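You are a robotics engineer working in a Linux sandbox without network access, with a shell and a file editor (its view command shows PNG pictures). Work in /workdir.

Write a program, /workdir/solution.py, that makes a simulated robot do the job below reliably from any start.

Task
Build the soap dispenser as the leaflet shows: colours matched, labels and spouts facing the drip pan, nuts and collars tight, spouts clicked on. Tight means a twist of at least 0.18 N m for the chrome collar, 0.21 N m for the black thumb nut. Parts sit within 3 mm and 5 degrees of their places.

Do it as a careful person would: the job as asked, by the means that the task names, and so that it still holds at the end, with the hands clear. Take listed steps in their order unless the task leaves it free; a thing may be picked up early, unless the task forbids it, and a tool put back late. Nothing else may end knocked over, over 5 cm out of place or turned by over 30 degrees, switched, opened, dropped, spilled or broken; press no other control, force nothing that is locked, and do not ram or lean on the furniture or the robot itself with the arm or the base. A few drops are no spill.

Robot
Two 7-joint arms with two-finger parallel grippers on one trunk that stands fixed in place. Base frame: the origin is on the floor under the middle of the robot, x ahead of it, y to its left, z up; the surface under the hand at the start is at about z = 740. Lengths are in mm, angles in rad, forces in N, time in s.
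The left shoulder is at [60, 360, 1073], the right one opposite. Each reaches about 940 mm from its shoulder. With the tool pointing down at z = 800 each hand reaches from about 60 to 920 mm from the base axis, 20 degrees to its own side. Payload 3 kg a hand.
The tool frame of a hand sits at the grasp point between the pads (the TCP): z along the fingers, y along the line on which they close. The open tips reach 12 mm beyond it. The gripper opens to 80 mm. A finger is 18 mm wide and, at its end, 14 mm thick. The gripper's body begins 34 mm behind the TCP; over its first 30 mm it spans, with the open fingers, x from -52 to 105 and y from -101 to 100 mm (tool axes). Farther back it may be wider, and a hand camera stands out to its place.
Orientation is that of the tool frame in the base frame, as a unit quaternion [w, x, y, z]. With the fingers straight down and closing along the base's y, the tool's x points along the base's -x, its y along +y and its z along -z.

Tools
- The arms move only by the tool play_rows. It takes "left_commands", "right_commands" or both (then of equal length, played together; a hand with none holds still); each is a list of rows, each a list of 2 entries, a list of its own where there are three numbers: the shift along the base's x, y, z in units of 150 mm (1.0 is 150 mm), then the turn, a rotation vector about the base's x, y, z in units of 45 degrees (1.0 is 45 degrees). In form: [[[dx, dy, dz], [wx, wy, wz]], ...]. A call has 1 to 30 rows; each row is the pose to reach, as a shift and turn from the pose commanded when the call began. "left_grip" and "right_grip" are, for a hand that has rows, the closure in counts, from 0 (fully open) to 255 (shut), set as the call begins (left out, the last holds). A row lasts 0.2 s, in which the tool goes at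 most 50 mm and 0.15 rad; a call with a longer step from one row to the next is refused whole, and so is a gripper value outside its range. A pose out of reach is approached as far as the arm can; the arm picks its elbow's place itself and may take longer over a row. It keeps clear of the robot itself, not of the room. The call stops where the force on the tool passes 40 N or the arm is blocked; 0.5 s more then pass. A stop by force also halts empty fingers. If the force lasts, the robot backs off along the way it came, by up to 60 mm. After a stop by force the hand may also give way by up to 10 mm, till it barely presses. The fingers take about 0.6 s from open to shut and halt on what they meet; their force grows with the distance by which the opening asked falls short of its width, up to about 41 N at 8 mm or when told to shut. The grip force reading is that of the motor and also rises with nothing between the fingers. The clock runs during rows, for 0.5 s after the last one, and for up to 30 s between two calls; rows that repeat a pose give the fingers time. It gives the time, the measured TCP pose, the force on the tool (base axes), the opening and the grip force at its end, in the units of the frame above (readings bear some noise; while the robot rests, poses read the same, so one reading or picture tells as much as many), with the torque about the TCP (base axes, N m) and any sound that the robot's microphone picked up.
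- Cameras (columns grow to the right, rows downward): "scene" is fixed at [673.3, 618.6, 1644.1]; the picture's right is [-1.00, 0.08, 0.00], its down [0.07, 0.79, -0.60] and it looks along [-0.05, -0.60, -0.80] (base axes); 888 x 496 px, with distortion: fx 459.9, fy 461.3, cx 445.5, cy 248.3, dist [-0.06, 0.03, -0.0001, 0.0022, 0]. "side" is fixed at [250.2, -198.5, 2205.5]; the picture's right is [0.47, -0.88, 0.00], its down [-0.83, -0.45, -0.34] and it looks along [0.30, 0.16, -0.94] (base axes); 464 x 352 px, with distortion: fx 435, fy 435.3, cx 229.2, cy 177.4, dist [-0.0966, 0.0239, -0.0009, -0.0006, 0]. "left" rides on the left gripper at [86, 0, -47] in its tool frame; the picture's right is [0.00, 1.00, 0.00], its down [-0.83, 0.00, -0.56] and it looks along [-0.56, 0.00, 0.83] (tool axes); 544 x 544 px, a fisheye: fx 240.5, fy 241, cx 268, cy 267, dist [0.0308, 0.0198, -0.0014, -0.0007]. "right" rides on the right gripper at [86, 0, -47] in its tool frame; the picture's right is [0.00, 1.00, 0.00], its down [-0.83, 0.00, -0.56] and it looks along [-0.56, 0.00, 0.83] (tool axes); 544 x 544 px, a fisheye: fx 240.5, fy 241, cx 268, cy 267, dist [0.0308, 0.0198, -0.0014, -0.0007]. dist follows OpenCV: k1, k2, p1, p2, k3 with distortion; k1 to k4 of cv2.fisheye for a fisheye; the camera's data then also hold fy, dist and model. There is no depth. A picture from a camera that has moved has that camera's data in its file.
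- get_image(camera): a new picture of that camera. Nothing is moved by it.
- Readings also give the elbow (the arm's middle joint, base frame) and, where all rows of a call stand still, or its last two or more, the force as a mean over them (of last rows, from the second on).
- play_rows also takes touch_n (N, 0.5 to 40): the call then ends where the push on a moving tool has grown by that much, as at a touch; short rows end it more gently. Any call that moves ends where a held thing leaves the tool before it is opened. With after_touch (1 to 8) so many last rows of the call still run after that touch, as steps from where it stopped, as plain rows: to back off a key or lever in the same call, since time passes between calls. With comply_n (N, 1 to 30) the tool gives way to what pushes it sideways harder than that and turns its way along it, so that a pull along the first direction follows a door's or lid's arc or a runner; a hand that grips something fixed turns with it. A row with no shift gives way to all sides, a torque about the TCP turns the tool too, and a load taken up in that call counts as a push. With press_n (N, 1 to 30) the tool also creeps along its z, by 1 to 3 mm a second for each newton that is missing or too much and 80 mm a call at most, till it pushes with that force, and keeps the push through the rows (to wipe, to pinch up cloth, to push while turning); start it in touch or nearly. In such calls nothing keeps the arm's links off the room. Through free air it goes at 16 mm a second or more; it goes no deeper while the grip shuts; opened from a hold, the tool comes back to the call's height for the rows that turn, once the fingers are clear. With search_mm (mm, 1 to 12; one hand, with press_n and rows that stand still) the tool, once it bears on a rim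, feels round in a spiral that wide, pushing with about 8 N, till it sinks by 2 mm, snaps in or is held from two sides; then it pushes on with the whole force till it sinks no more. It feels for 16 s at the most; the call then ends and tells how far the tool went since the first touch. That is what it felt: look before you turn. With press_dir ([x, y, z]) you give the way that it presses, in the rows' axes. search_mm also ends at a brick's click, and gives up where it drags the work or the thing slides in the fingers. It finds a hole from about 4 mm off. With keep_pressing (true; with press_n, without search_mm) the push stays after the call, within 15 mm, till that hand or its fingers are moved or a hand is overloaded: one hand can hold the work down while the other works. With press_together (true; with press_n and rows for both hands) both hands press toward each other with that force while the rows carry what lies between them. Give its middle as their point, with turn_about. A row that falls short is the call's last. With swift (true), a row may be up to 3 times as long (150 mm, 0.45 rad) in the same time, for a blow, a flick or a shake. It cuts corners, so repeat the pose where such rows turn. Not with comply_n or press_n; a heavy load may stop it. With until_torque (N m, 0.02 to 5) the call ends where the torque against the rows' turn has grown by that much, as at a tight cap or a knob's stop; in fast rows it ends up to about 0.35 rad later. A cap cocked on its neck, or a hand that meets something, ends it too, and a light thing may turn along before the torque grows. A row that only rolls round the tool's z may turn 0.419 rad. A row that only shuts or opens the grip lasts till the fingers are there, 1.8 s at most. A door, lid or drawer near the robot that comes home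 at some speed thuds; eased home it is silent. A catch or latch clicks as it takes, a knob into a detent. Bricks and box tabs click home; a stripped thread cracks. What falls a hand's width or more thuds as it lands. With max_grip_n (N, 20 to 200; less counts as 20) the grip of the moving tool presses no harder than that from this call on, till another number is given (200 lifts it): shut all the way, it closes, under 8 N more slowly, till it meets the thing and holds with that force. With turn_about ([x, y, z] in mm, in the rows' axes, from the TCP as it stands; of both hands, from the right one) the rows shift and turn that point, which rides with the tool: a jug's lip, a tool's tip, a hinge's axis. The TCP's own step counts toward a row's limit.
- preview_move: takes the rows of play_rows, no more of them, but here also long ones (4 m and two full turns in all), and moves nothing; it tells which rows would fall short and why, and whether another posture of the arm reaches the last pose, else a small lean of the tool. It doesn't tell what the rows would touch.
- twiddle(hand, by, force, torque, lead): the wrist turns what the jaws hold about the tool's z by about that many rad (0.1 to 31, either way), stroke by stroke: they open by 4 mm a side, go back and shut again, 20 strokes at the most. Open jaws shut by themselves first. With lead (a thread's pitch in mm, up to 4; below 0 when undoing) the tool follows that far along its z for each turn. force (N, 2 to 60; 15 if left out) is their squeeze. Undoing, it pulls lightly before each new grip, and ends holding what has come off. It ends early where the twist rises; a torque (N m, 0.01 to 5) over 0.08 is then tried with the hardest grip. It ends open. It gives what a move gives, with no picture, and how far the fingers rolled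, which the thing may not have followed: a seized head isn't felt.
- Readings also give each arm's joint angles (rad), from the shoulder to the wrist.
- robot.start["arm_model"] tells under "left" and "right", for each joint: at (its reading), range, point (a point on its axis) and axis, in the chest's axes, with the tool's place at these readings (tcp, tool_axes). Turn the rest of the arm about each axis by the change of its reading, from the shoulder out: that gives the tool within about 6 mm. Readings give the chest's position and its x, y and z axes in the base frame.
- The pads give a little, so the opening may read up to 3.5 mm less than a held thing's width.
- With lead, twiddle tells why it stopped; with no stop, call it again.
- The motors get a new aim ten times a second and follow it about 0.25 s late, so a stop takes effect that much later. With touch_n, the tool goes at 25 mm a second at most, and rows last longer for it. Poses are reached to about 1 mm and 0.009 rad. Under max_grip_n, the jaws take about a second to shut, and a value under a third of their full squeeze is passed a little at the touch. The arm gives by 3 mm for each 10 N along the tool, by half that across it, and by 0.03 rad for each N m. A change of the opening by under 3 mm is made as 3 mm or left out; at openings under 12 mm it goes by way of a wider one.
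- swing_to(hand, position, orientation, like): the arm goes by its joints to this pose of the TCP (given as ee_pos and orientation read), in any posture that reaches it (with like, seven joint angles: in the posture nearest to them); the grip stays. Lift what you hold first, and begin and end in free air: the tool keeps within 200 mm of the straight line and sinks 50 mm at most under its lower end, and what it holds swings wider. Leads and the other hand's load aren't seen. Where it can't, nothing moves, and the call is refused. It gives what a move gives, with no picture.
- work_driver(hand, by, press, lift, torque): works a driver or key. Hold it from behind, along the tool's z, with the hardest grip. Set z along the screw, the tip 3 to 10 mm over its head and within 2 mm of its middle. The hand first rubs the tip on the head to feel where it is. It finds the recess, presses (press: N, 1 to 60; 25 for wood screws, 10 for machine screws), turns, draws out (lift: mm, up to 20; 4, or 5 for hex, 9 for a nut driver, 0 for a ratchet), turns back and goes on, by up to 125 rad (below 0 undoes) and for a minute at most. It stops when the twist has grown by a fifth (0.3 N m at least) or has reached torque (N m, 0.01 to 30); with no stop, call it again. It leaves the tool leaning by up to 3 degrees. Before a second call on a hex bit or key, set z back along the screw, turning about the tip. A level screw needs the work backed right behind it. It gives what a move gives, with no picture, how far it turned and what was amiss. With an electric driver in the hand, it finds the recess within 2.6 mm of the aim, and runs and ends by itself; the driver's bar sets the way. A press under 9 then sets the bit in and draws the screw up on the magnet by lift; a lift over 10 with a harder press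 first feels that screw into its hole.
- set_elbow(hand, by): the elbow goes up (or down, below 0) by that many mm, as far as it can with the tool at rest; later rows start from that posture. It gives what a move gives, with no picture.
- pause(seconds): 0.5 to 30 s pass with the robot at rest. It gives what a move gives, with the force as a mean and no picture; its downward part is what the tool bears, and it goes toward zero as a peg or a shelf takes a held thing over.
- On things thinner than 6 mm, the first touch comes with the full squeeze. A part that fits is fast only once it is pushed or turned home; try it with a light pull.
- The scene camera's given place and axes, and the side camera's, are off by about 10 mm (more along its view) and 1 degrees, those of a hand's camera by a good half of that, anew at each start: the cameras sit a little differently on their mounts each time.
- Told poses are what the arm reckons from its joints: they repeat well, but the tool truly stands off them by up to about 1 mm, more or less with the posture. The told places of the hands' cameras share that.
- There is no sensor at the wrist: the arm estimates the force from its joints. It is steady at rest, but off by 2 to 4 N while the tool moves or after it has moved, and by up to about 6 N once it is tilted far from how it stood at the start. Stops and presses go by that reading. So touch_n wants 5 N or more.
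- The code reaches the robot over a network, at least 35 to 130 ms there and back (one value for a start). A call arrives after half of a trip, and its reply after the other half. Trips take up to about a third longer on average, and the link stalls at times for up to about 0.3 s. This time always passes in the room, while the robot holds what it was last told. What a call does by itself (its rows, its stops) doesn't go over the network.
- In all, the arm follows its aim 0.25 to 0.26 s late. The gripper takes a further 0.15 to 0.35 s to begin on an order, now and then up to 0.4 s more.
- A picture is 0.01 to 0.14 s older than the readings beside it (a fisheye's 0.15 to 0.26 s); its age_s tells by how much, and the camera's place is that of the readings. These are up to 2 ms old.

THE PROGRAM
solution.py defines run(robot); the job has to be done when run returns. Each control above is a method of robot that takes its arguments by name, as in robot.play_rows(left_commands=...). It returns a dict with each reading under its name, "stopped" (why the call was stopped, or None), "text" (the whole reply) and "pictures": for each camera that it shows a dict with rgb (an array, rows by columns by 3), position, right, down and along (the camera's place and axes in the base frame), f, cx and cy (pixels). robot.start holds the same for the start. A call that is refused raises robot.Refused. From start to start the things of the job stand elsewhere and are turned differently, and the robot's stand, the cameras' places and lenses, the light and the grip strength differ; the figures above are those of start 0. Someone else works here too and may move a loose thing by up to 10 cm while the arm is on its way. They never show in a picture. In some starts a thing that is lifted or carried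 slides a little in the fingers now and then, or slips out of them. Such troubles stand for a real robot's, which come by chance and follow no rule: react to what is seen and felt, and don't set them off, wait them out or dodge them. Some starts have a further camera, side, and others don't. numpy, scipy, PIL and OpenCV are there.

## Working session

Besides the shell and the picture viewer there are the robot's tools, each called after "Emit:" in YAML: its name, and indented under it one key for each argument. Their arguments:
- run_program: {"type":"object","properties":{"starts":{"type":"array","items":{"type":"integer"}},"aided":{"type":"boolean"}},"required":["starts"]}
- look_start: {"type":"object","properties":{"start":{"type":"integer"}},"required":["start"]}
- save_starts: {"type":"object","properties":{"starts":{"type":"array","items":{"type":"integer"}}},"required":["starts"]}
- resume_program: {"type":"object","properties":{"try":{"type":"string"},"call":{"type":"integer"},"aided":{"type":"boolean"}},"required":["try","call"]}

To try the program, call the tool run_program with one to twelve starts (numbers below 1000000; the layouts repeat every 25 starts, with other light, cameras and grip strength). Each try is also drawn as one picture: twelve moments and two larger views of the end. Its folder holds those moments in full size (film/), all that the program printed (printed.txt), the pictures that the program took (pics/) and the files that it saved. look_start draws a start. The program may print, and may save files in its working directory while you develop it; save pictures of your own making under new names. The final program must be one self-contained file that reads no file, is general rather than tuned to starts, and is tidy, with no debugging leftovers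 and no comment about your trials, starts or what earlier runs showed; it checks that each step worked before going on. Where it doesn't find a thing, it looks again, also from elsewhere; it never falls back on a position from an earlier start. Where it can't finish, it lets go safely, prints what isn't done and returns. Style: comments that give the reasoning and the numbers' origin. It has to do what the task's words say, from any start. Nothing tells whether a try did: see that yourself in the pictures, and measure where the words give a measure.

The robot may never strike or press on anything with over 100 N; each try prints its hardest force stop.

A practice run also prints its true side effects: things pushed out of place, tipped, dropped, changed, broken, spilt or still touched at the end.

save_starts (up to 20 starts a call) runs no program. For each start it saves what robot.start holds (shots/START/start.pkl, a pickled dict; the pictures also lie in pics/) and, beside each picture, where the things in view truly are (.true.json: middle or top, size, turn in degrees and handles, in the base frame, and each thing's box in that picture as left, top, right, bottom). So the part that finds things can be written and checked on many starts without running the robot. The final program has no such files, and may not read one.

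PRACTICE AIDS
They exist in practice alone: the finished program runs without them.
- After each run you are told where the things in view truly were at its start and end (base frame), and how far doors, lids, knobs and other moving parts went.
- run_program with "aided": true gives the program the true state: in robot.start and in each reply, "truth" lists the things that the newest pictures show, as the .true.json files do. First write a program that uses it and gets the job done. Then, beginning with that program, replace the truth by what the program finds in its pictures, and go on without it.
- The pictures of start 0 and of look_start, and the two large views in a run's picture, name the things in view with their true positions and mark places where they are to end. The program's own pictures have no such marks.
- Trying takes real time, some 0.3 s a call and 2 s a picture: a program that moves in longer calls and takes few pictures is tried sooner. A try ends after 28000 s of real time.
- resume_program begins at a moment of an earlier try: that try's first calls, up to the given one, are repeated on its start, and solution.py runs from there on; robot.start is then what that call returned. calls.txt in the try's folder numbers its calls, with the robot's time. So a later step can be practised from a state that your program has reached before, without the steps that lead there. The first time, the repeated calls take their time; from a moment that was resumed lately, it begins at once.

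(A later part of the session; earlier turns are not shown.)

Emit:
run_program:
  starts: [0,4,7,9,12,15,18,21,22,10,13,23]
  aided: true

```text
start 0: the program ran to its end; ended at 1527 s after 772 calls; force stops 0; side effects: none; picture: runs/022_start0/film.png
truly, at the start (base frame, mm): white drip pan middle [623.0, -60.0, 755.0], turned -90.0 degrees; steel grid middle [674.0, -449.0, 758.0], turned -89.0 degrees; green flask middle [791.0, 227.0, 803.0], turned -113.0 degrees; green name tile middle [628.0, 285.0, 762.0], turned -90.0 degrees; white pump middle [858.0, -290.0, 812.0], turned -90.0 degrees; orange flask middle [853.0, 295.0, 803.0], turned -90.0 degrees; orange name tile middle [628.0, 145.0, 762.0], turned -90.0 degrees; white pump middle [858.0, -345.0, 812.0], turned -90.0 degrees; purple flask middle [785.0, 141.0, 803.0], turned 82.0 degrees; purple name tile middle [628.0, 215.0, 762.0], turned -90.0 degrees; white pump middle [858.0, -400.0, 812.0], turned -90.0 degrees; steel locking bar middle [871.0, -60.0, 762.0], turned -90.0 degrees; chrome collar middle [602.0, 357.0, 749.0], turned 118.0 degrees; green spout middle [576.0, -377.0, 749.0], turned -104.0 degrees; chrome collar middle [771.0, 309.0, 757.0], turned 61.0 degrees; orange spout middle [717.0, -270.0, 759.0], turned -57.0 degrees
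truly, at the end (base frame, mm): white drip pan middle [715.0, -60.0, 767.0], turned -90.0 degrees; steel grid middle [715.0, -61.0, 774.0], turned 89.0 degrees; green flask middle [784.0, 11.0, 815.0], turned -91.0 degrees; green name tile middle [750.0, 11.0, 774.0], turned -90.0 degrees; white pump middle [784.0, 11.0, 841.0], turned -62.0 degrees; orange flask middle [784.0, -61.0, 815.0], turned -90.0 degrees; orange name tile middle [749.0, -61.0, 774.0], turned -90.0 degrees; white pump middle [784.0, -62.0, 841.0], turned -59.0 degrees; purple flask middle [783.0, -133.0, 815.0], turned -91.0 degrees; purple name tile middle [749.0, -133.0, 774.0], turned -91.0 degrees; white pump middle [783.0, -133.0, 841.0], turned -75.0 degrees; steel locking bar middle [784.0, -61.0, 853.0], turned 90.0 degrees; chrome collar middle [784.0, 11.0, 868.0], turned 131.0 degrees; green spout middle [761.0, 11.0, 903.0], turned -90.0 degrees; chrome collar middle [783.0, -133.0, 868.0], turned -2.0 degrees; orange spout middle [761.0, -62.0, 903.0], turned -89.0 degrees
66|137 pan: it is caught on the rim
270|524 bar: the hand met something on its way down
772|1527 The dispenser is built.
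t 1527 calls 772 pics 130 wall 2889 cpu 133

start 4: the program ran to its end; ended at 1923 s after 1014 calls; force stops 0; side effects: none; picture: runs/022_start4/film.png
truly, at the start (base frame, mm): white drip pan middle [623.0, -60.0, 755.0], turned -90.0 degrees; steel grid middle [628.0, -320.0, 758.0], turned -90.0 degrees; green flask middle [861.0, 160.0, 803.0], turned -92.0 degrees; green name tile middle [628.0, 285.0, 762.0], turned -90.0 degrees; white pump middle [858.0, -290.0, 812.0], turned -90.0 degrees; orange flask middle [807.0, 287.0, 803.0], turned -98.0 degrees; orange name tile middle [628.0, 145.0, 762.0], turned -90.0 degrees; white pump middle [858.0, -345.0, 812.0], turned -90.0 degrees; purple flask middle [932.0, 233.0, 800.0], turned -134.0 degrees; purple name tile middle [628.0, 215.0, 762.0], turned -90.0 degrees; white pump middle [858.0, -400.0, 812.0], turned -90.0 degrees; steel locking bar middle [871.0, -60.0, 762.0], turned -90.0 degrees; chrome collar middle [724.0, 179.0, 757.0], turned 170.0 degrees; green spout middle [844.0, -545.0, 751.0], turned 66.0 degrees; chrome collar middle [798.0, 156.0, 757.0], turned 50.0 degrees; orange spout middle [787.0, -271.0, 759.0], turned -49.0 degrees
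truly, at the end (base frame, mm): white drip pan middle [716.0, -61.0, 767.0], turned -91.0 degrees; steel grid middle [716.0, -61.0, 774.0], turned -91.0 degrees; green flask middle [785.0, 10.0, 815.0], turned -90.0 degrees; green name tile middle [751.0, 11.0, 774.0], turned -91.0 degrees; white pump middle [785.0, 11.0, 841.0], turned -59.0 degrees; orange flask middle [785.0, -61.0, 815.0], turned -91.0 degrees; orange name tile middle [750.0, -61.0, 774.0], turned -91.0 degrees; white pump middle [784.0, -62.0, 841.0], turned -76.0 degrees; purple flask middle [784.0, -134.0, 815.0], turned -92.0 degrees; purple name tile middle [749.0, -133.0, 774.0], turned -91.0 degrees; white pump middle [783.0, -134.0, 841.0], turned -77.0 degrees; steel locking bar middle [786.0, -61.0, 853.0], turned 89.0 degrees; chrome collar middle [785.0, -61.0, 868.0], turned 142.0 degrees; green spout middle [762.0, 11.0, 903.0], turned -91.0 degrees; chrome collar middle [784.0, -134.0, 868.0], turned 48.0 degrees; orange spout middle [762.0, -61.0, 903.0], turned -90.0 degrees
249|519 bar: it slipped out of the fingers
350|712 bar: it does not go in
414|807 bar: it does not go in
478|902 bar: it does not go in
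1014|1923 The dispenser is built.
t 1923 calls 1014 pics 161 wall 3579 cpu 154

start 7: the program ran to its end; ended at 1365 s after 722 calls; force stops 0; side effects: none; picture: runs/022_start7/film.png
truly, at the start (base frame, mm): white drip pan middle [623.0, -10.0, 755.0], turned -90.0 degrees; steel grid middle [594.0, -354.0, 758.0], turned 86.0 degrees; green flask middle [768.0, 214.0, 803.0], turned 51.0 degrees; green name tile middle [628.0, 335.0, 762.0], turned -90.0 degrees; white pump middle [858.0, -240.0, 812.0], turned -90.0 degrees; orange flask middle [732.0, 440.0, 764.0], turned 36.0 degrees; orange name tile middle [628.0, 195.0, 762.0], turned -90.0 degrees; white pump middle [858.0, -295.0, 812.0], turned -90.0 degrees; purple flask middle [889.0, 188.0, 803.0], turned -163.0 degrees; purple name tile middle [628.0, 265.0, 762.0], turned -90.0 degrees; white pump middle [858.0, -350.0, 812.0], turned -90.0 degrees; steel locking bar middle [871.0, -10.0, 762.0], turned -90.0 degrees; chrome collar middle [779.0, 344.0, 757.0], turned -95.0 degrees; green spout middle [606.0, -221.0, 759.0], turned 75.0 degrees; chrome collar middle [774.0, 414.0, 749.0], turned -98.0 degrees; orange spout middle [776.0, -218.0, 759.0], turned -92.0 degrees
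truly, at the end (base frame, mm): white drip pan middle [715.0, -10.0, 767.0], turned -90.0 degrees; steel grid middle [715.0, -11.0, 774.0], turned 90.0 degrees; green flask middle [784.0, 61.0, 815.0], turned -91.0 degrees; green name tile middle [750.0, 61.0, 774.0], turned -90.0 degrees; white pump middle [784.0, 61.0, 841.0], turned -77.0 degrees; orange flask middle [784.0, -11.0, 815.0], turned -91.0 degrees; orange name tile middle [749.0, -11.0, 774.0], turned -90.0 degrees; white pump middle [784.0, -11.0, 841.0], turned -64.0 degrees; purple flask middle [784.0, -83.0, 815.0], turned -91.0 degrees; purple name tile middle [749.0, -83.0, 774.0], turned -90.0 degrees; white pump middle [785.0, -83.0, 841.0], turned -76.0 degrees; steel locking bar middle [785.0, -11.0, 853.0], turned -90.0 degrees; chrome collar middle [784.0, -83.0, 868.0], turned -139.0 degrees; green spout middle [761.0, 61.0, 903.0], turned -91.0 degrees; chrome collar middle [784.0, 61.0, 868.0], turned 171.0 degrees; orange spout middle [761.0, -11.0, 903.0], turned -90.0 degrees
722|1365 The dispenser is built.
t 1365 calls 722 pics 124 wall 2636 cpu 140

start 9: the program ran to its end; ended at 1460 s after 731 calls; force stops 0; side effects: none; picture: runs/022_start9/film.png
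truly, at the start (base frame, mm): white drip pan middle [623.0, -10.0, 755.0], turned -90.0 degrees; steel grid middle [615.0, -264.0, 758.0], turned -81.0 degrees; green flask middle [674.0, 218.0, 803.0], turned 81.0 degrees; green name tile middle [628.0, 335.0, 762.0], turned -90.0 degrees; white pump middle [858.0, -240.0, 812.0], turned -90.0 degrees; orange flask middle [853.0, 345.0, 803.0], turned -90.0 degrees; orange name tile middle [628.0, 195.0, 762.0], turned -90.0 degrees; white pump middle [858.0, -295.0, 812.0], turned -90.0 degrees; purple flask middle [853.0, 195.0, 803.0], turned -90.0 degrees; purple name tile middle [628.0, 265.0, 762.0], turned -90.0 degrees; white pump middle [858.0, -350.0, 812.0], turned -90.0 degrees; steel locking bar middle [871.0, -10.0, 762.0], turned -90.0 degrees; chrome collar middle [643.0, 405.0, 749.0], turned -18.0 degrees; green spout middle [678.0, -420.0, 749.0], turned 11.0 degrees; chrome collar middle [876.0, 262.0, 757.0], turned 159.0 degrees; orange spout middle [711.0, -204.0, 759.0], turned -75.0 degrees
truly, at the end (base frame, mm): white drip pan middle [717.0, -8.0, 767.0], turned -91.0 degrees; steel grid middle [718.0, -8.0, 774.0], turned -91.0 degrees; green flask middle [785.0, 64.0, 815.0], turned -91.0 degrees; green name tile middle [751.0, 64.0, 774.0], turned -90.0 degrees; white pump middle [786.0, 63.0, 841.0], turned -77.0 degrees; orange flask middle [785.0, -8.0, 815.0], turned -91.0 degrees; orange name tile middle [751.0, -8.0, 774.0], turned -90.0 degrees; white pump middle [785.0, -8.0, 841.0], turned -59.0 degrees; purple flask middle [785.0, -80.0, 815.0], turned -91.0 degrees; purple name tile middle [750.0, -80.0, 774.0], turned -90.0 degrees; white pump middle [785.0,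 -80.0, 841.0], turned -73.0 degrees; steel locking bar middle [786.0, -8.0, 853.0], turned -90.0 degrees; chrome collar middle [785.0, -8.0, 868.0], turned 28.0 degrees; green spout middle [762.0, 64.0, 903.0], turned -92.0 degrees; chrome collar middle [785.0, -80.0, 868.0], turned 115.0 degrees; orange spout middle [762.0, -8.0, 903.0], turned -90.0 degrees
731|1460 The dispenser is built.
t 1460 calls 731 pics 125 wall 2759 cpu 121

start 12: the program ran to its end; ended at 2495 s after 1287 calls; force stops 0; side effects: none; picture: runs/022_start12/film.png
truly, at the start (base frame, mm): white drip pan middle [602.0, -149.0, 755.0], turned -93.0 degrees; steel grid middle [855.0, -511.0, 756.0], turned 175.0 degrees; green flask middle [853.0, 170.0, 803.0], turned -90.0 degrees; green name tile middle [628.0, 235.0, 762.0], turned -90.0 degrees; white pump middle [858.0, -340.0, 812.0], turned -90.0 degrees; orange flask middle [853.0, 245.0, 803.0], turned -90.0 degrees; orange name tile middle [628.0, 95.0, 762.0], turned -90.0 degrees; white pump middle [858.0, -395.0, 812.0], turned -90.0 degrees; purple flask middle [944.0, 180.0, 799.0], turned 59.0 degrees; purple name tile middle [628.0, 165.0, 762.0], turned -90.0 degrees; white pump middle [858.0, -450.0, 812.0], turned -90.0 degrees; steel locking bar middle [871.0, -110.0, 762.0], turned -90.0 degrees; chrome collar middle [762.0, 204.0, 757.0], turned 62.0 degrees; green spout middle [718.0, -494.0, 759.0], turned -19.0 degrees; chrome collar middle [702.0, 253.0, 757.0], turned -89.0 degrees; orange spout middle [651.0, -328.0, 759.0], turned -115.0 degrees
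truly, at the end (base frame, mm): white drip pan middle [715.0, -112.0, 767.0], turned -90.0 degrees; steel grid middle [714.0, -111.0, 774.0], turned -90.0 degrees; green flask middle [784.0, -40.0, 815.0], turned -91.0 degrees; green name tile middle [750.0, -40.0, 774.0], turned -90.0 degrees; white pump middle [783.0, -39.0, 841.0], turned -60.0 degrees; orange flask middle [783.0, -112.0, 815.0], turned -91.0 degrees; orange name tile middle [749.0, -111.0, 774.0], turned -90.0 degrees; white pump middle [783.0, -112.0, 841.0], turned -75.0 degrees; purple flask middle [783.0, -184.0, 815.0], turned -91.0 degrees; purple name tile middle [749.0, -183.0, 774.0], turned -90.0 degrees; white pump middle [783.0, -184.0, 841.0], turned -77.0 degrees; steel locking bar middle [784.0, -111.0, 853.0], turned 90.0 degrees; chrome collar middle [783.0, -184.0, 868.0], turned 14.0 degrees; green spout middle [761.0, -39.0, 903.0], turned -90.0 degrees; chrome collar middle [783.0, -112.0, 868.0], turned -106.0 degrees; orange spout middle [760.0, -112.0, 903.0], turned -88.0 degrees
68|155 pan: it is caught on the rim
94|207 pan: it is caught on the rim
116|250 pan: it is caught on the rim
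143|306 pan: it is caught on the rim
167|366 pan: it is caught on the rim
194|421 pan: it is caught on the rim
307|612 grid: it does not go in
334|672 pan: it is caught on the rim
432|830 grid: it does not go in
454|876 pan: it is caught on the rim
480|929 pan: it is caught on the rim
501|968 pan: the hand met something on its way down
745|1437 orange flask: it does not go in
1287|2495 The dispenser is built.
t 2495 calls 1287 pics 232 wall 4410 cpu 176

start 15: the program ran to its end; ended at 1505 s after 779 calls; force stops 1, the hardest at 40 N; side effects: none; picture: runs/022_start15/film.png
truly, at the start (base frame, mm): white drip pan middle [621.0, -55.0, 755.0], turned 83.0 degrees; steel grid middle [611.0, -440.0, 758.0], turned -100.0 degrees; green flask middle [673.0, 121.0, 803.0], turned 167.0 degrees; green name tile middle [628.0, 235.0, 762.0], turned -90.0 degrees; white pump middle [858.0, -340.0, 812.0], turned -90.0 degrees; orange flask middle [735.0, 234.0, 803.0], turned -82.0 degrees; orange name tile middle [628.0, 95.0, 762.0], turned -90.0 degrees; white pump middle [858.0, -395.0, 812.0], turned -90.0 degrees; purple flask middle [883.0, 97.0, 803.0], turned -163.0 degrees; purple name tile middle [628.0, 165.0, 762.0], turned -90.0 degrees; white pump middle [858.0, -450.0, 812.0], turned -90.0 degrees; steel locking bar middle [871.0, -110.0, 762.0], turned -90.0 degrees; chrome collar middle [590.0, 165.0, 757.0], turned -149.0 degrees; green spout middle [815.0, -534.0, 751.0], turned 92.0 degrees; chrome collar middle [673.0, 257.0, 757.0], turned -91.0 degrees; orange spout middle [788.0, -325.0, 759.0], turned 151.0 degrees
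truly, at the end (base frame, mm): white drip pan middle [714.0, -113.0, 767.0], turned 90.0 degrees; steel grid middle [715.0, -113.0, 774.0], turned -90.0 degrees; green flask middle [784.0, -41.0, 815.0], turned -90.0 degrees; green name tile middle [750.0, -40.0, 774.0], turned -90.0 degrees; white pump middle [784.0, -41.0, 841.0], turned -65.0 degrees; orange flask middle [783.0, -112.0, 815.0], turned -91.0 degrees; orange name tile middle [749.0, -113.0, 774.0], turned -90.0 degrees; white pump middle [783.0, -112.0, 841.0], turned -74.0 degrees; purple flask middle [783.0, -184.0, 815.0], turned -91.0 degrees; purple name tile middle [748.0, -185.0, 774.0], turned -91.0 degrees; white pump middle [783.0, -184.0, 841.0], turned -117.0 degrees; steel locking bar middle [784.0, -113.0, 853.0], turned 90.0 degrees; chrome collar middle [783.0, -112.0, 868.0], turned 178.0 degrees; green spout middle [761.0, -41.0, 903.0], turned -90.0 degrees; chrome collar middle [784.0, -41.0, 868.0], turned -130.0 degrees; orange spout middle [760.0, -113.0, 903.0], turned -88.0 degrees
374|741 nut: the jaws shut to 0.0 mm, not 27
779|1505 The dispenser is built.
t 1505 calls 779 pics 136 wall 2929 cpu 131

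start 18: the program ran to its end; ended at 1390 s after 762 calls; force stops 0; side effects: none; picture: runs/022_start18/film.png
truly, at the start (base frame, mm): white drip pan middle [607.0, -160.0, 755.0], turned 75.0 degrees; steel grid middle [649.0, -387.0, 758.0], turned 179.0 degrees; green flask middle [796.0, 158.0, 803.0], turned 14.0 degrees; green name tile middle [628.0, 235.0, 762.0], turned -90.0 degrees; white pump middle [858.0, -340.0, 812.0], turned -90.0 degrees; orange flask middle [885.0, 237.0, 803.0], turned -173.0 degrees; orange name tile middle [628.0, 95.0, 762.0], turned -90.0 degrees; white pump middle [858.0, -395.0, 812.0], turned -90.0 degrees; purple flask middle [882.0, 94.0, 803.0], turned 51.0 degrees; purple name tile middle [628.0, 165.0, 762.0], turned -90.0 degrees; white pump middle [858.0, -450.0, 812.0], turned -90.0 degrees; steel locking bar middle [871.0, -110.0, 762.0], turned -90.0 degrees; chrome collar middle [700.0, 276.0, 757.0], turned 108.0 degrees; green spout middle [651.0, -486.0, 759.0], turned -90.0 degrees; chrome collar middle [762.0, 286.0, 755.0], turned 88.0 degrees; orange spout middle [750.0, -325.0, 759.0], turned -90.0 degrees
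truly, at the end (base frame, mm): white drip pan middle [714.0, -110.0, 767.0], turned 90.0 degrees; steel grid middle [714.0, -110.0, 774.0], turned -90.0 degrees; green flask middle [784.0, -39.0, 815.0], turned -91.0 degrees; green name tile middle [749.0, -39.0, 774.0], turned -90.0 degrees; white pump middle [783.0, -39.0, 841.0], turned -60.0 degrees; orange flask middle [783.0, -111.0, 815.0], turned -91.0 degrees; orange name tile middle [749.0, -111.0, 774.0], turned -90.0 degrees; white pump middle [783.0, -110.0, 841.0], turned -76.0 degrees; purple flask middle [783.0, -183.0, 815.0], turned -91.0 degrees; purple name tile middle [748.0, -183.0, 774.0], turned -90.0 degrees; white pump middle [783.0, -183.0, 841.0], turned -78.0 degrees; steel locking bar middle [784.0, -110.0, 853.0], turned 90.0 degrees; chrome collar middle [783.0, -183.0, 868.0], turned 60.0 degrees; green spout middle [761.0, -38.0, 903.0], turned -91.0 degrees; chrome collar middle [783.0, -111.0, 868.0], turned -34.0 degrees; orange spout middle [760.0, -111.0, 903.0], turned -88.0 degrees
608|1115 collar: the hand met something on its way down
762|1390 The dispenser is built.
t 1390 calls 762 pics 131 wall 2856 cpu 130

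start 21: the program ran to its end; ended at 2331 s after 1126 calls; force stops 0; side effects: none; picture: runs/022_start21/film.png
truly, at the start (base frame, mm): white drip pan middle [623.0, -60.0, 755.0], turned -90.0 degrees; steel grid middle [647.0, -311.0, 758.0], turned 87.0 degrees; green flask middle [886.0, 196.0, 803.0], turned -61.0 degrees; green name tile middle [628.0, 285.0, 762.0], turned -90.0 degrees; white pump middle [858.0, -290.0, 812.0], turned -90.0 degrees; orange flask middle [853.0, 295.0, 803.0], turned -90.0 degrees; orange name tile middle [628.0, 145.0, 762.0], turned -90.0 degrees; white pump middle [858.0, -345.0, 812.0], turned -90.0 degrees; purple flask middle [941.0, 279.0, 799.0], turned 151.0 degrees; purple name tile middle [628.0, 215.0, 762.0], turned -90.0 degrees; white pump middle [858.0, -400.0, 812.0], turned -90.0 degrees; steel locking bar middle [871.0, -60.0, 762.0], turned -90.0 degrees; chrome collar middle [746.0, 341.0, 754.0], turned -118.0 degrees; green spout middle [760.0, -513.0, 751.0], turned 68.0 degrees; chrome collar middle [751.0, 237.0, 757.0], turned 122.0 degrees; orange spout middle [856.0, -242.0, 759.0], turned 104.0 degrees
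truly, at the end (base frame, mm): white drip pan middle [714.0, -60.0, 767.0], turned -90.0 degrees; steel grid middle [714.0, -60.0, 774.0], turned 89.0 degrees; green flask middle [784.0, 11.0, 815.0], turned -90.0 degrees; green name tile middle [749.0, 12.0, 774.0], turned -91.0 degrees; white pump middle [783.0, 13.0, 841.0], turned -45.0 degrees; orange flask middle [784.0, -60.0, 815.0], turned -89.0 degrees; orange name tile middle [749.0, -61.0, 774.0], turned -91.0 degrees; white pump middle [826.0, -160.0, 757.0], turned -174.0 degrees; purple flask middle [784.0, -132.0, 815.0], turned -90.0 degrees; purple name tile middle [749.0, -133.0, 774.0], turned -90.0 degrees; white pump middle [858.0, -400.0, 812.0], turned -90.0 degrees; steel locking bar middle [783.0, -61.0, 853.0], turned 90.0 degrees; chrome collar middle [746.0, 342.0, 754.0], turned -118.0 degrees; green spout middle [760.0, -513.0, 751.0], turned 68.0 degrees; chrome collar middle [751.0, 237.0, 757.0], turned 122.0 degrees; orange spout middle [778.0, -241.0, 759.0], turned 149.0 degrees
486|943 pump: it slipped out of the fingers
581|1138 pump: no hand can get at it
673|1343 pump: it is not where it was
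769|1557 pump: no hand can get at it
857|1736 pump: no hand can get at it
951|1945 pump: it is not where it was
1036|2116 pump: it is nowhere to be seen
1125|2324 pump: no hand can get at it
1125|2324 Stopped: the pump could not be put in its place.
1126|2331 Not done: pump, pump, green spout, orange spout, purple spout, collar, collar, collar.
t 2331 calls 1126 pics 354 wall 3774 cpu 402

start 22: the program ran to its end; ended at 1623 s after 846 calls; force stops 0; side effects: none; picture: runs/022_start22/film.png
truly, at the start (base frame, mm): white drip pan middle [623.0, 40.0, 755.0], turned -90.0 degrees; steel grid middle [635.0, -318.0, 758.0], turned -76.0 degrees; green flask middle [853.0, 320.0, 803.0], turned -90.0 degrees; green name tile middle [628.0, 385.0, 762.0], turned -90.0 degrees; white pump middle [858.0, -190.0, 812.0], turned -90.0 degrees; orange flask middle [801.0, 406.0, 803.0], turned -130.0 degrees; orange name tile middle [628.0, 245.0, 762.0], turned -90.0 degrees; white pump middle [858.0, -245.0, 812.0], turned -90.0 degrees; purple flask middle [853.0, 245.0, 803.0], turned -90.0 degrees; purple name tile middle [628.0, 315.0, 762.0], turned -90.0 degrees; white pump middle [858.0, -300.0, 812.0], turned -90.0 degrees; steel locking bar middle [871.0, 40.0, 762.0], turned -90.0 degrees; chrome collar middle [773.0, 250.0, 757.0], turned -90.0 degrees; green spout middle [739.0, -374.0, 751.0], turned 31.0 degrees; chrome collar middle [760.0, 312.0, 757.0], turned 52.0 degrees; orange spout middle [717.0, -183.0, 759.0], turned 96.0 degrees
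truly, at the end (base frame, mm): white drip pan middle [714.0, 40.0, 767.0], turned -90.0 degrees; steel grid middle [715.0, 40.0, 774.0], turned 90.0 degrees; green flask middle [784.0, 111.0, 815.0], turned -91.0 degrees; green name tile middle [750.0, 111.0, 774.0], turned -90.0 degrees; white pump middle [784.0, 111.0, 841.0], turned -78.0 degrees; orange flask middle [784.0, 39.0, 815.0], turned -90.0 degrees; orange name tile middle [749.0, 39.0, 774.0], turned -90.0 degrees; white pump middle [784.0, 40.0, 841.0], turned -61.0 degrees; purple flask middle [784.0, -33.0, 815.0], turned -90.0 degrees; purple name tile middle [749.0, -33.0, 774.0], turned -90.0 degrees; white pump middle [783.0, -33.0, 841.0], turned -58.0 degrees; steel locking bar middle [785.0, 39.0, 853.0], turned -90.0 degrees; chrome collar middle [784.0, -33.0, 868.0], turned -92.0 degrees; green spout middle [761.0, 111.0, 903.0], turned -90.0 degrees; chrome collar middle [784.0, 111.0, 868.0], turned 43.0 degrees; orange spout middle [761.0, 40.0, 903.0], turned -90.0 degrees
135|271 purple tile: it slipped out of the fingers
257|479 orange flask: it does not go in
510|957 pump: it slipped out of the fingers
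561|1062 collar: the jaws shut to 0.0 mm, not 34
846|1623 The dispenser is built.
t 1623 calls 846 pics 151 wall 3131 cpu 142

start 10: the program ran to its end; ended at 1759 s after 937 calls; force stops 0; side effects: none; picture: runs/022_start10/film.png
truly, at the start (base frame, mm): white drip pan middle [623.0, -10.0, 755.0], turned -90.0 degrees; steel grid middle [629.0, -351.0, 758.0], turned 75.0 degrees; green flask middle [690.0, 231.0, 803.0], turned -108.0 degrees; green name tile middle [628.0, 335.0, 762.0], turned -90.0 degrees; white pump middle [858.0, -240.0, 812.0], turned -90.0 degrees; orange flask middle [884.0, 340.0, 803.0], turned -174.0 degrees; orange name tile middle [628.0, 195.0, 762.0], turned -90.0 degrees; white pump middle [858.0, -295.0, 812.0], turned -90.0 degrees; purple flask middle [872.0, 186.0, 803.0], turned -144.0 degrees; purple name tile middle [628.0, 265.0, 762.0], turned -90.0 degrees; white pump middle [858.0, -350.0, 812.0], turned -90.0 degrees; steel locking bar middle [871.0, -10.0, 762.0], turned -90.0 degrees; chrome collar middle [578.0, 239.0, 754.0], turned 143.0 degrees; green spout middle [861.0, -426.0, 751.0], turned 21.0 degrees; chrome collar middle [819.0, 265.0, 757.0], turned -145.0 degrees; orange spout middle [790.0, -218.0, 759.0], turned -177.0 degrees
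truly, at the end (base frame, mm): white drip pan middle [715.0, -11.0, 767.0], turned -91.0 degrees; steel grid middle [715.0, -10.0, 774.0], turned 89.0 degrees; green flask middle [785.0, 60.0, 815.0], turned -90.0 degrees; green name tile middle [750.0, 61.0, 774.0], turned -90.0 degrees; white pump middle [784.0, 61.0, 841.0], turned -70.0 degrees; orange flask middle [784.0, -11.0, 815.0], turned -90.0 degrees; orange name tile middle [749.0, -10.0, 774.0], turned -90.0 degrees; white pump middle [784.0, -11.0, 841.0], turned -61.0 degrees; purple flask middle [783.0, -83.0, 815.0], turned -91.0 degrees; purple name tile middle [749.0, -82.0, 774.0], turned -91.0 degrees; white pump middle [782.0, -83.0, 841.0], turned -79.0 degrees; steel locking bar middle [784.0, -10.0, 853.0], turned 89.0 degrees; chrome collar middle [783.0, -83.0, 868.0], turned 80.0 degrees; green spout middle [762.0, 60.0, 903.0], turned -90.0 degrees; chrome collar middle [784.0, -11.0, 868.0], turned 170.0 degrees; orange spout middle [761.0, -11.0, 903.0], turned -90.0 degrees
151|300 orange tile: its label is not in front
294|574 orange flask: it does not go in
376|707 purple flask: it does not go in
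937|1759 The dispenser is built.
t 1759 calls 937 pics 153 wall 3489 cpu 159

start 13: the program ran to its end; ended at 527 s after 285 calls; force stops 0; side effects: none; picture: runs/022_start13/film.png
truly, at the start (base frame, mm): white drip pan middle [623.0, -10.0, 755.0], turned -90.0 degrees; steel grid middle [645.0, -393.0, 758.0], turned -167.0 degrees; green flask middle [836.0, 202.0, 803.0], turned -151.0 degrees; green name tile middle [628.0, 335.0, 762.0], turned -90.0 degrees; white pump middle [858.0, -240.0, 812.0], turned -90.0 degrees; orange flask middle [845.0, 281.0, 803.0], turned -158.0 degrees; orange name tile middle [628.0, 195.0, 762.0], turned -90.0 degrees; white pump middle [858.0, -295.0, 812.0], turned -90.0 degrees; purple flask middle [941.0, 314.0, 799.0], turned -29.0 degrees; purple name tile middle [628.0, 265.0, 762.0], turned -90.0 degrees; white pump middle [858.0, -350.0, 812.0], turned -90.0 degrees; steel locking bar middle [871.0, -10.0, 762.0], turned -90.0 degrees; chrome collar middle [583.0, 267.0, 756.0], turned 108.0 degrees; green spout middle [728.0, -492.0, 751.0], turned -17.0 degrees; chrome collar middle [750.0, 276.0, 757.0], turned 172.0 degrees; orange spout middle [731.0, -212.0, 759.0], turned 126.0 degrees
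truly, at the end (base frame, mm): white drip pan middle [714.0, -13.0, 770.0], turned -90.0 degrees; steel grid middle [715.0, -13.0, 776.0], turned -89.0 degrees; green flask middle [836.0, 202.0, 803.0], turned -151.0 degrees; green name tile middle [628.0, 335.0, 762.0], turned -90.0 degrees; white pump middle [858.0, -240.0, 812.0], turned -90.0 degrees; orange flask middle [845.0, 281.0, 803.0], turned -158.0 degrees; orange name tile middle [628.0, 195.0, 762.0], turned -90.0 degrees; white pump middle [858.0, -295.0, 812.0], turned -90.0 degrees; purple flask middle [941.0, 314.0, 799.0], turned -28.0 degrees; purple name tile middle [628.0, 265.0, 762.0], turned -90.0 degrees; white pump middle [858.0, -350.0, 812.0], turned -90.0 degrees; steel locking bar middle [871.0, -10.0, 762.0], turned -90.0 degrees; chrome collar middle [583.0, 267.0, 756.0], turned 108.0 degrees; green spout middle [728.0, -492.0, 751.0], turned -17.0 degrees; chrome collar middle [750.0, 276.0, 757.0], turned 172.0 degrees; orange spout middle [731.0, -212.0, 759.0], turned 126.0 degrees
100|206 grid: it is caught on the rim
127|259 grid: it is caught on the rim
149|294 grid: it is caught on the rim
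175|344 grid: it is caught on the rim
203|386 grid: it is caught on the rim
233|431 grid: it is caught on the rim
260|472 grid: it is caught on the rim
284|520 grid: it is caught on the rim
284|520 Stopped: the grid could not be put in its place.
285|527 Not done: bar, green tile, orange tile, purple tile, pump, pump, pump, green flask, orange flask, purple flask, grid, green spout, orange spout, purple spout, nut, nut, collar, collar, collar.
t 527 calls 285 pics 77 wall 1055 cpu 84

start 23: the program ran to its end; ended at 1626 s after 908 calls; force stops 0; side effects: none; picture: runs/022_start23/film.png
truly, at the start (base frame, mm): white drip pan middle [623.0, -60.0, 755.0], turned -90.0 degrees; steel grid middle [606.0, -421.0, 758.0], turned -107.0 degrees; green flask middle [853.0, 220.0, 803.0], turned -90.0 degrees; green name tile middle [628.0, 285.0, 762.0], turned -90.0 degrees; white pump middle [858.0, -290.0, 812.0], turned -90.0 degrees; orange flask middle [885.0, 316.0, 803.0], turned -113.0 degrees; orange name tile middle [628.0, 145.0, 762.0], turned -90.0 degrees; white pump middle [858.0, -345.0, 812.0], turned -90.0 degrees; purple flask middle [958.0, 236.0, 795.0], turned 14.0 degrees; purple name tile middle [628.0, 215.0, 762.0], turned -90.0 degrees; white pump middle [858.0, -400.0, 812.0], turned -90.0 degrees; steel locking bar middle [871.0, -60.0, 762.0], turned -90.0 degrees; chrome collar middle [773.0, 150.0, 757.0], turned -90.0 degrees; green spout middle [719.0, -454.0, 759.0], turned 6.0 degrees; chrome collar middle [671.0, 299.0, 757.0], turned -117.0 degrees; orange spout middle [708.0, -257.0, 759.0], turned -151.0 degrees
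truly, at the end (base frame, mm): white drip pan middle [716.0, -61.0, 767.0], turned -91.0 degrees; steel grid middle [715.0, -62.0, 774.0], turned -91.0 degrees; green flask middle [786.0, 11.0, 815.0], turned -91.0 degrees; green name tile middle [751.0, 11.0, 774.0], turned -91.0 degrees; white pump middle [785.0, 10.0, 841.0], turned -59.0 degrees; orange flask middle [785.0, -62.0, 815.0], turned -91.0 degrees; orange name tile middle [750.0, -61.0, 774.0], turned -91.0 degrees; white pump middle [785.0, -61.0, 841.0], turned -75.0 degrees; purple flask middle [784.0, -133.0, 815.0], turned -92.0 degrees; purple name tile middle [749.0, -133.0, 774.0], turned -90.0 degrees; white pump middle [784.0, -133.0, 841.0], turned -77.0 degrees; steel locking bar middle [786.0, -61.0, 853.0], turned 89.0 degrees; chrome collar middle [784.0, -133.0, 868.0], turned -107.0 degrees; green spout middle [763.0, 11.0, 903.0], turned -92.0 degrees; chrome collar middle [786.0, 11.0, 868.0], turned -162.0 degrees; orange spout middle [762.0, -62.0, 903.0], turned -90.0 degrees
906|1621 Stopped: the purple spout could not be put in its place.
908|1626 Not done: purple spout.
t 1626 calls 908 pics 168 wall 3309 cpu 142
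```

```bash
cd /workdir; cl() { sed 's/ Mz[-0-9.]* j[-0-9.]* q[-0-9.,]*//; s/[0-9]* (\(left\|right\) hand): the force on the tool changed by as m.*/TOUCH/' | cut -c1-170; }; awk '/PLAN pan/{f=1} f' runs/022_start12/log.txt | head -95 | grep -v travel | cl
```

```text
42|60 PLAN pan 602.1,-150.9,755.0 t0  left lean 0>0 w2/16 final cost 0.4
43|92 ELBOW right 0.45>0.16 None
46|102   fit approach pan e0.84 d 0.2,-0.3,0.0 r 0.0,-0.0,0.1 tru -0.3,2.2,-0.0 pic 18
47|103     l line 1 580.0,-149.5,823.0 d -0.3,0.3,0.8 a0.3 F 0.0,-0.4,-2.1 g17.1/0  
48|107     l line 12 580.3,-149.6,765.1 d -0.1,0.2,-0.1 a0.3 F -1.5,0.2,-1.2 g17.1/0 TOUCH
49|108     l grip 1 580.4,-149.6,765.2 d 0.1,-0.0,0.1 a0.1 F -0.5,0.6,-0.5 g1.9/42  
50|109     l line 1 580.0,-150.1,780.3 d -0.4,-0.5,0.1 a0.2 F 0.5,-0.8,-2.9 g1.9/42  
52|111   fit check_hold pan e0.93 d -0.1,0.0,1.1 r -0.0,0.0,0.1 tru -0.1,2.4,-1.2 pic 19
52|111   base check_host e0.77 d -0.6,1.1 r0.09 783.1,-108.4 pic 19
53|112     l line 1 692.2,-109.8,796.7 d 0.5,-0.5,-0.1 a0.4 F -0.9,-0.2,-2.9 g1.9/42  
54|113     l line 3 691.1,-109.2,785.6 d -0.6,0.1,-0.2 a0.3 F 0.6,0.7,-2.3 g1.9/42  
55|115     l line 5 691.3,-108.9,781.7 d -0.4,0.4,10.9 a0.5 F 0.9,-0.1,-0.2 g1.9/42 TOUCH
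56|116     l line 4 691.4,-108.6,780.9 d -0.3,0.7,10.1 a0.4 F 0.6,-1.4,-2.9 g1.9/42 TOUCH
57|117     l insert 1 691.6,-108.4,782.4 d 0.2,0.2,0.5 a0.5 F 0.0,0.1,-4.0 g1.9/42  
58|132     l feel 3 692.8,-99.5,779.7 d 1.2,8.9,-2.7 a1.6 F 4.9,-2.7,4.2 g2.1/42  
59|133     l grip 1 692.8,-99.4,779.7 d 0.0,0.1,0.0 a0.2 F -0.3,0.0,-1.7 g14.1/1  
60|135     l line 6 689.4,-100.0,840.4 d -3.4,-0.6,-4.3 a0.5 F 0.0,0.0,-1.4 g14.1/0  
61|135   fit verify pan e0.71 d 0.8,0.0,-0.0 r -0.0,-0.0,-0.3 tru -0.5,12.5,2.4 pic 20
64|142 ELBOW left 0.52>0.42 None
68|155   base confirm e0.77 d 0.6,-0.8 r0.09 784.3,-110.3 pic 23
68|155   fit verify pan e0.59 d 0.3,0.9,0.3 r 0.0,-0.1,0.0 tru -0.6,12.6,2.0 pic 23
68|155   fit <genexpr> pan e0.63 d 0.5,1.1,1.2 r -0.5,-2.0,0.1 tru -0.8,12.3,1.2 pic 23
68|155   fit <genexpr> pan e0.68 d 0.5,0.8,-0.5 r 1.6,-1.4,-0.2 tru -0.8,12.6,-0.2 pic 23
68|155 PERCHED pan True
68|155 PRINT pan: it is caught on the rim
68|155 LET_GO 
68|155 PLAN pan 714.8,-109.6,770.2 t2  right lean 2>0 w2/16 final cost 0.7
70|162 STRAIGHTEN left -0.5,0.1,-0.1,2.1,0.0,1.0,-0.6 None
72|166   fit approach pan e0.69 d -0.0,-0.0,-0.0 r 0.0,-0.0,-0.0 tru -0.8,12.6,-0.2 pic 24
73|167     r line 1 693.2,-110.4,836.7 d 0.7,-0.6,-0.1 a0.2 F 0.7,0.6,3.1 g16.3/0  
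74|170     r line 12 692.6,-109.6,780.3 d 0.1,0.1,0.5 a0.2 F 0.0,0.0,1.0 g16.3/0  
75|171     r grip 1 692.5,-109.7,780.2 d -0.1,-0.1,-0.1 a0.1 F 0.0,0.0,1.0 g1.9/42  
76|172     r line 1 691.8,-109.7,794.5 d -0.7,0.0,-0.7 a0.0 F 1.9,-0.9,-0.2 g1.9/42  
78|174   fit check_hold pan e0.62 d -0.1,0.1,1.0 r 0.2,0.0,-0.1 tru 0.4,11.8,-1.7 pic 25
78|174   base check_host e0.74 d -0.7,-0.7 r-0.20 783.6,-111.1 pic 25
79|175     r line 1 692.2,-110.9,797.7 d -0.1,-0.5,0.4 a0.2 F 2.4,-0.4,1.3 g1.9/42  
80|176     r line 3 692.4,-110.6,786.5 d 0.1,-0.3,0.2 a0.4 F 2.0,1.1,-0.1 g1.9/42  
81|177     r line 6 693.2,-109.9,780.9 d 0.9,0.4,9.6 a0.6 F 1.3,0.4,1.2 g1.9/42 TOUCH
82|179     r line 4 692.7,-110.2,780.4 d 0.4,0.1,9.1 a0.2 F 0.9,1.2,1.9 g1.9/42 TOUCH
83|180     r grip 1 692.4,-110.1,779.6 d -0.3,0.1,-0.8 a0.6 F 0.9,1.7,2.1 g14.1/0  
84|182     r line 6 692.4,-110.4,844.9 d 0.0,-0.3,0.3 a0.0 F 0.6,1.0,-0.3 g14.1/0  
85|182   fit verify pan e0.74 d 0.1,-0.4,-0.0 r -0.0,-0.0,0.2 tru 0.6,12.9,2.3 pic 26
90|195 ELBOW left 0.49>0.34 None
94|207   base confirm e0.75 d -0.4,0.1 r-0.01 783.9,-110.2 pic 29
94|207   fit verify pan e0.59 d 0.3,0.9,0.2 r 0.0,-0.0,0.2 tru 0.4,11.5,2.1 pic 29
94|207   fit <genexpr> pan e0.62 d 0.4,1.2,0.8 r -0.3,-0.9,0.3 tru 0.3,11.3,1.5 pic 29
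94|207   fit <genexpr> pan e0.66 d 0.6,-1.3,-0.5 r 1.6,-0.9,0.0 tru 0.2,13.8,-0.2 pic 29
94|207 PERCHED pan True
94|207 PRINT pan: it is caught on the rim
94|207 LET_GO 
94|207 PLAN pan 714.8,-111.8,770.2 t2  left lean 19>21 w2/16 final cost 4.4
96|214   fit approach pan e0.66 d 0.0,-0.0,-0.0 r -0.0,-0.0,-0.0 tru 0.1,13.8,-0.2 pic 30
97|215     l line 1 692.7,-110.0,840.5 d 0.1,-0.5,0.9 a0.1 F -1.0,0.2,-2.6 g17.0/0  
98|218     l line 12 692.4,-109.5,782.3 d -0.2,0.0,-0.3 a0.1 F -0.3,0.3,-0.6 g17.0/0  
99|219     l grip 1 692.5,-109.6,782.4 d 0.1,-0.1,0.1 a0.2 F -0.1,0.4,-0.6 g1.9/42  
100|220     l line 1 691.9,-109.3,796.2 d -0.6,0.3,-1.2 a0.0 F -0.3,0.5,-2.8 g1.9/42  
102|222   fit check_hold pan e0.63 d -0.1,-0.2,0.5 r -0.2,0.0,0.0 tru -0.7,14.4,-1.3 pic 31
102|222   base check_host e0.85 d -0.5,-1.0 r-0.14 783.8,-111.4 pic 31
103|223     l line 1 692.1,-107.7,799.3 d -0.2,0.2,0.1 a0.2 F -1.1,1.7,-2.8 g1.9/42  
104|224     l line 3 692.7,-107.9,788.4 d 0.4,-0.0,0.2 a0.3 F 0.3,-0.4,-1.4 g1.9/42  
105|226     l line 6 692.9,-107.7,782.4 d 0.6,0.2,9.2 a0.6 F 0.8,0.0,-0.2 g1.9/42 TOUCH
106|227     l line 4 692.4,-107.9,782.4 d 0.1,-0.0,9.2 a0.4 F -1.5,-0.1,-2.1 g1.9/41 TOUCH
107|228     l grip 1 692.1,-107.9,782.2 d -0.3,0.0,-0.2 a0.6 F 0.3,-0.8,-1.9 g14.1/0  
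108|230     l line 6 692.5,-107.8,847.0 d 0.4,0.1,-0.2 a0.0 F -0.6,0.6,-2.4 g14.1/0  
109|230   fit verify pan e0.65 d -0.0,0.0,-0.0 r -0.0,-0.0,-0.3 tru -0.2,14.4,2.3 pic 32
112|237 ELBOW left 0.45>0.20 None
116|250   base confirm e0.78 d -0.1,-0.1 r-0.11 784.2,-110.4 pic 35
116|250   fit verify pan e0.62 d 0.4,0.8,0.3 r 0.4,-0.0,0.4 tru -0.7,13.6,2.0 pic 35
116|250   fit <genexpr> pan e0.62 d 0.2,1.1,1.3 r -0.2,-1.8,0.0 tru -0.5,13.3,1.0 pic 35
116|250   fit <genexpr> pan e0.64 d 0.2,-1.6,-0.5 r 1.6,-1.0,-0.2 tru -0.5,16.0,-0.2 pic 35
116|250 PERCHED pan True
116|250 PRINT pan: it is caught on the rim
116|250 LET_GO 
116|250 PLAN pan 714.5,-112.0,770.2 t2  right lean 19>21 w2/16 final cost 4.5
118|259 STRAIGHTEN left -0.5,0.1,-0.0,2.1,-0.0,1.0,-0.6 None
```

```bash
cd /workdir && cl() { sed 's/ Mz[-0-9.]* j[-0-9.]* q[-0-9.,]*//; s/[0-9]* (\(left\|right\) hand): the force on the tool changed by as m.*/TOUCH/' | cut -c1-170; }; awk '/PLAN pan/{f=1} f' runs/022_start13/log.txt | head -42 | grep -v travel | cl; grep -c PERCHED runs/022*/log.txt | tr '\n' ' '
```

```text
42|61 PLAN pan 622.7,-9.8,755.0 t0  left lean 0>0 w2/16 final cost 0.4
43|92 ELBOW right 0.47>0.23 None
46|103   fit approach pan e0.93 d -0.1,-0.1,0.0 r 0.0,0.0,0.0 tru 0.4,-0.1,-0.0 pic 18
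47|104     l line 1 600.7,-9.6,822.9 d 0.1,0.2,0.6 a0.3 F 1.4,0.3,-0.1 g16.7/0  
48|107     l line 12 600.4,-10.2,764.8 d -0.2,-0.4,-0.5 a0.3 F 0.9,-0.5,-1.1 g16.7/0  
49|108     l grip 1 600.4,-10.2,764.9 d -0.0,-0.0,0.1 a0.0 F 1.1,-0.3,-0.9 g2.3/21  
50|108     l line 1 600.2,-9.4,779.7 d -0.2,0.8,-0.2 a0.0 F 0.5,0.3,-2.7 g2.3/20  
52|111   fit check_hold pan e0.95 d -0.2,-0.0,0.9 r -0.1,0.0,0.2 tru 0.9,-0.5,-0.7 pic 19
52|111   base check_host e0.82 d -0.6,1.4 r-0.11 782.4,-9.0 pic 19
53|112     l line 1 691.2,-11.0,796.6 d 0.2,-0.2,0.2 a0.1 F -0.5,1.2,0.4 g2.3/20  
54|113     l line 3 690.9,-11.0,784.9 d -0.1,-0.2,-0.5 a0.1 F -0.9,1.2,0.3 g2.3/20  
55|114     l line 5 691.3,-11.4,779.4 d 0.3,-0.6,9.0 a0.3 F -0.5,0.9,0.6 g2.3/20 TOUCH
56|115     l grip 1 691.2,-11.5,779.6 d -0.1,-0.1,0.2 a0.6 F -0.9,0.4,1.0 g14.4/0  
57|117     l line 6 690.5,-11.2,844.4 d -0.7,0.3,-0.2 a0.0 F 1.5,0.4,-0.4 g14.4/0  
58|117   fit verify pan e0.85 d 0.1,-0.5,0.0 r 0.0,-0.0,0.5 tru 1.9,-1.1,1.4 pic 20
65|137   base confirm e0.89 d 0.2,0.4 r-0.09 783.2,-10.0 pic 23
65|137   fit verify pan e0.72 d 0.3,-0.7,0.0 r 0.1,-0.0,0.3 tru 1.7,-0.8,1.4 pic 23
65|137   fit <genexpr> pan e0.77 d 0.5,-0.1,-0.2 r -0.7,-4.9,0.6 tru 1.5,-1.4,1.6 pic 23
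65|137   fit <genexpr> pan e0.66 d -0.4,-1.2,1.5 r -0.3,1.7,-0.3 tru 2.5,-0.3,-3.1 pic 23
65|137 PERCHED pan False
65|137 PLAN grid 645.3,-394.5,758.0 t0  right lean 0>0 w4/16 final cost 0.3
66|139 ELBOW right 0.44>0.36 None
68|144   fit approach grid e0.69 d -0.3,1.1,-0.2 r -0.0,0.0,-2.9 tru -0.0,0.4,0.2 pic 24
68|144 INSPECT grid
74|159 SEARCH inspect 3s grid 644.7,-392.8,758.0 t0 e0.56 tru 0.3,-0.2,0.0
74|159 LABEL gtile 0.0,0.0,0.0,0.0,0.0,0.0,0.0,0.0
74|159 LABEL otile 0.0,0.0,0.0,0.0,0.0,0.0,0.0,0.0
74|159 LABEL ptile 0.0,0.0,0.0,0.0,0.0,0.0,0.0,0.0
74|159 PLAN grid 644.7,-392.8,758.0 t0  right lean 0>0 w4/16 final cost 0.3
75|164 ELBOW right 0.46>0.33 None
runs/022_start0/log.txt:3 runs/022_start10/log.txt:2 runs/022_start12/log.txt:15 runs/022_start13/log.txt:9 runs/022_start15/log.txt:2 runs/022_start18/log.txt:2 runs/022_start21/log.txt:2 runs/022_start22/log.txt:2 runs/022_start23/log.txt:2 runs/022_start4/log.txt:2 runs/022_start7/log.txt:2 runs/022_start9/log.txt:2 
```

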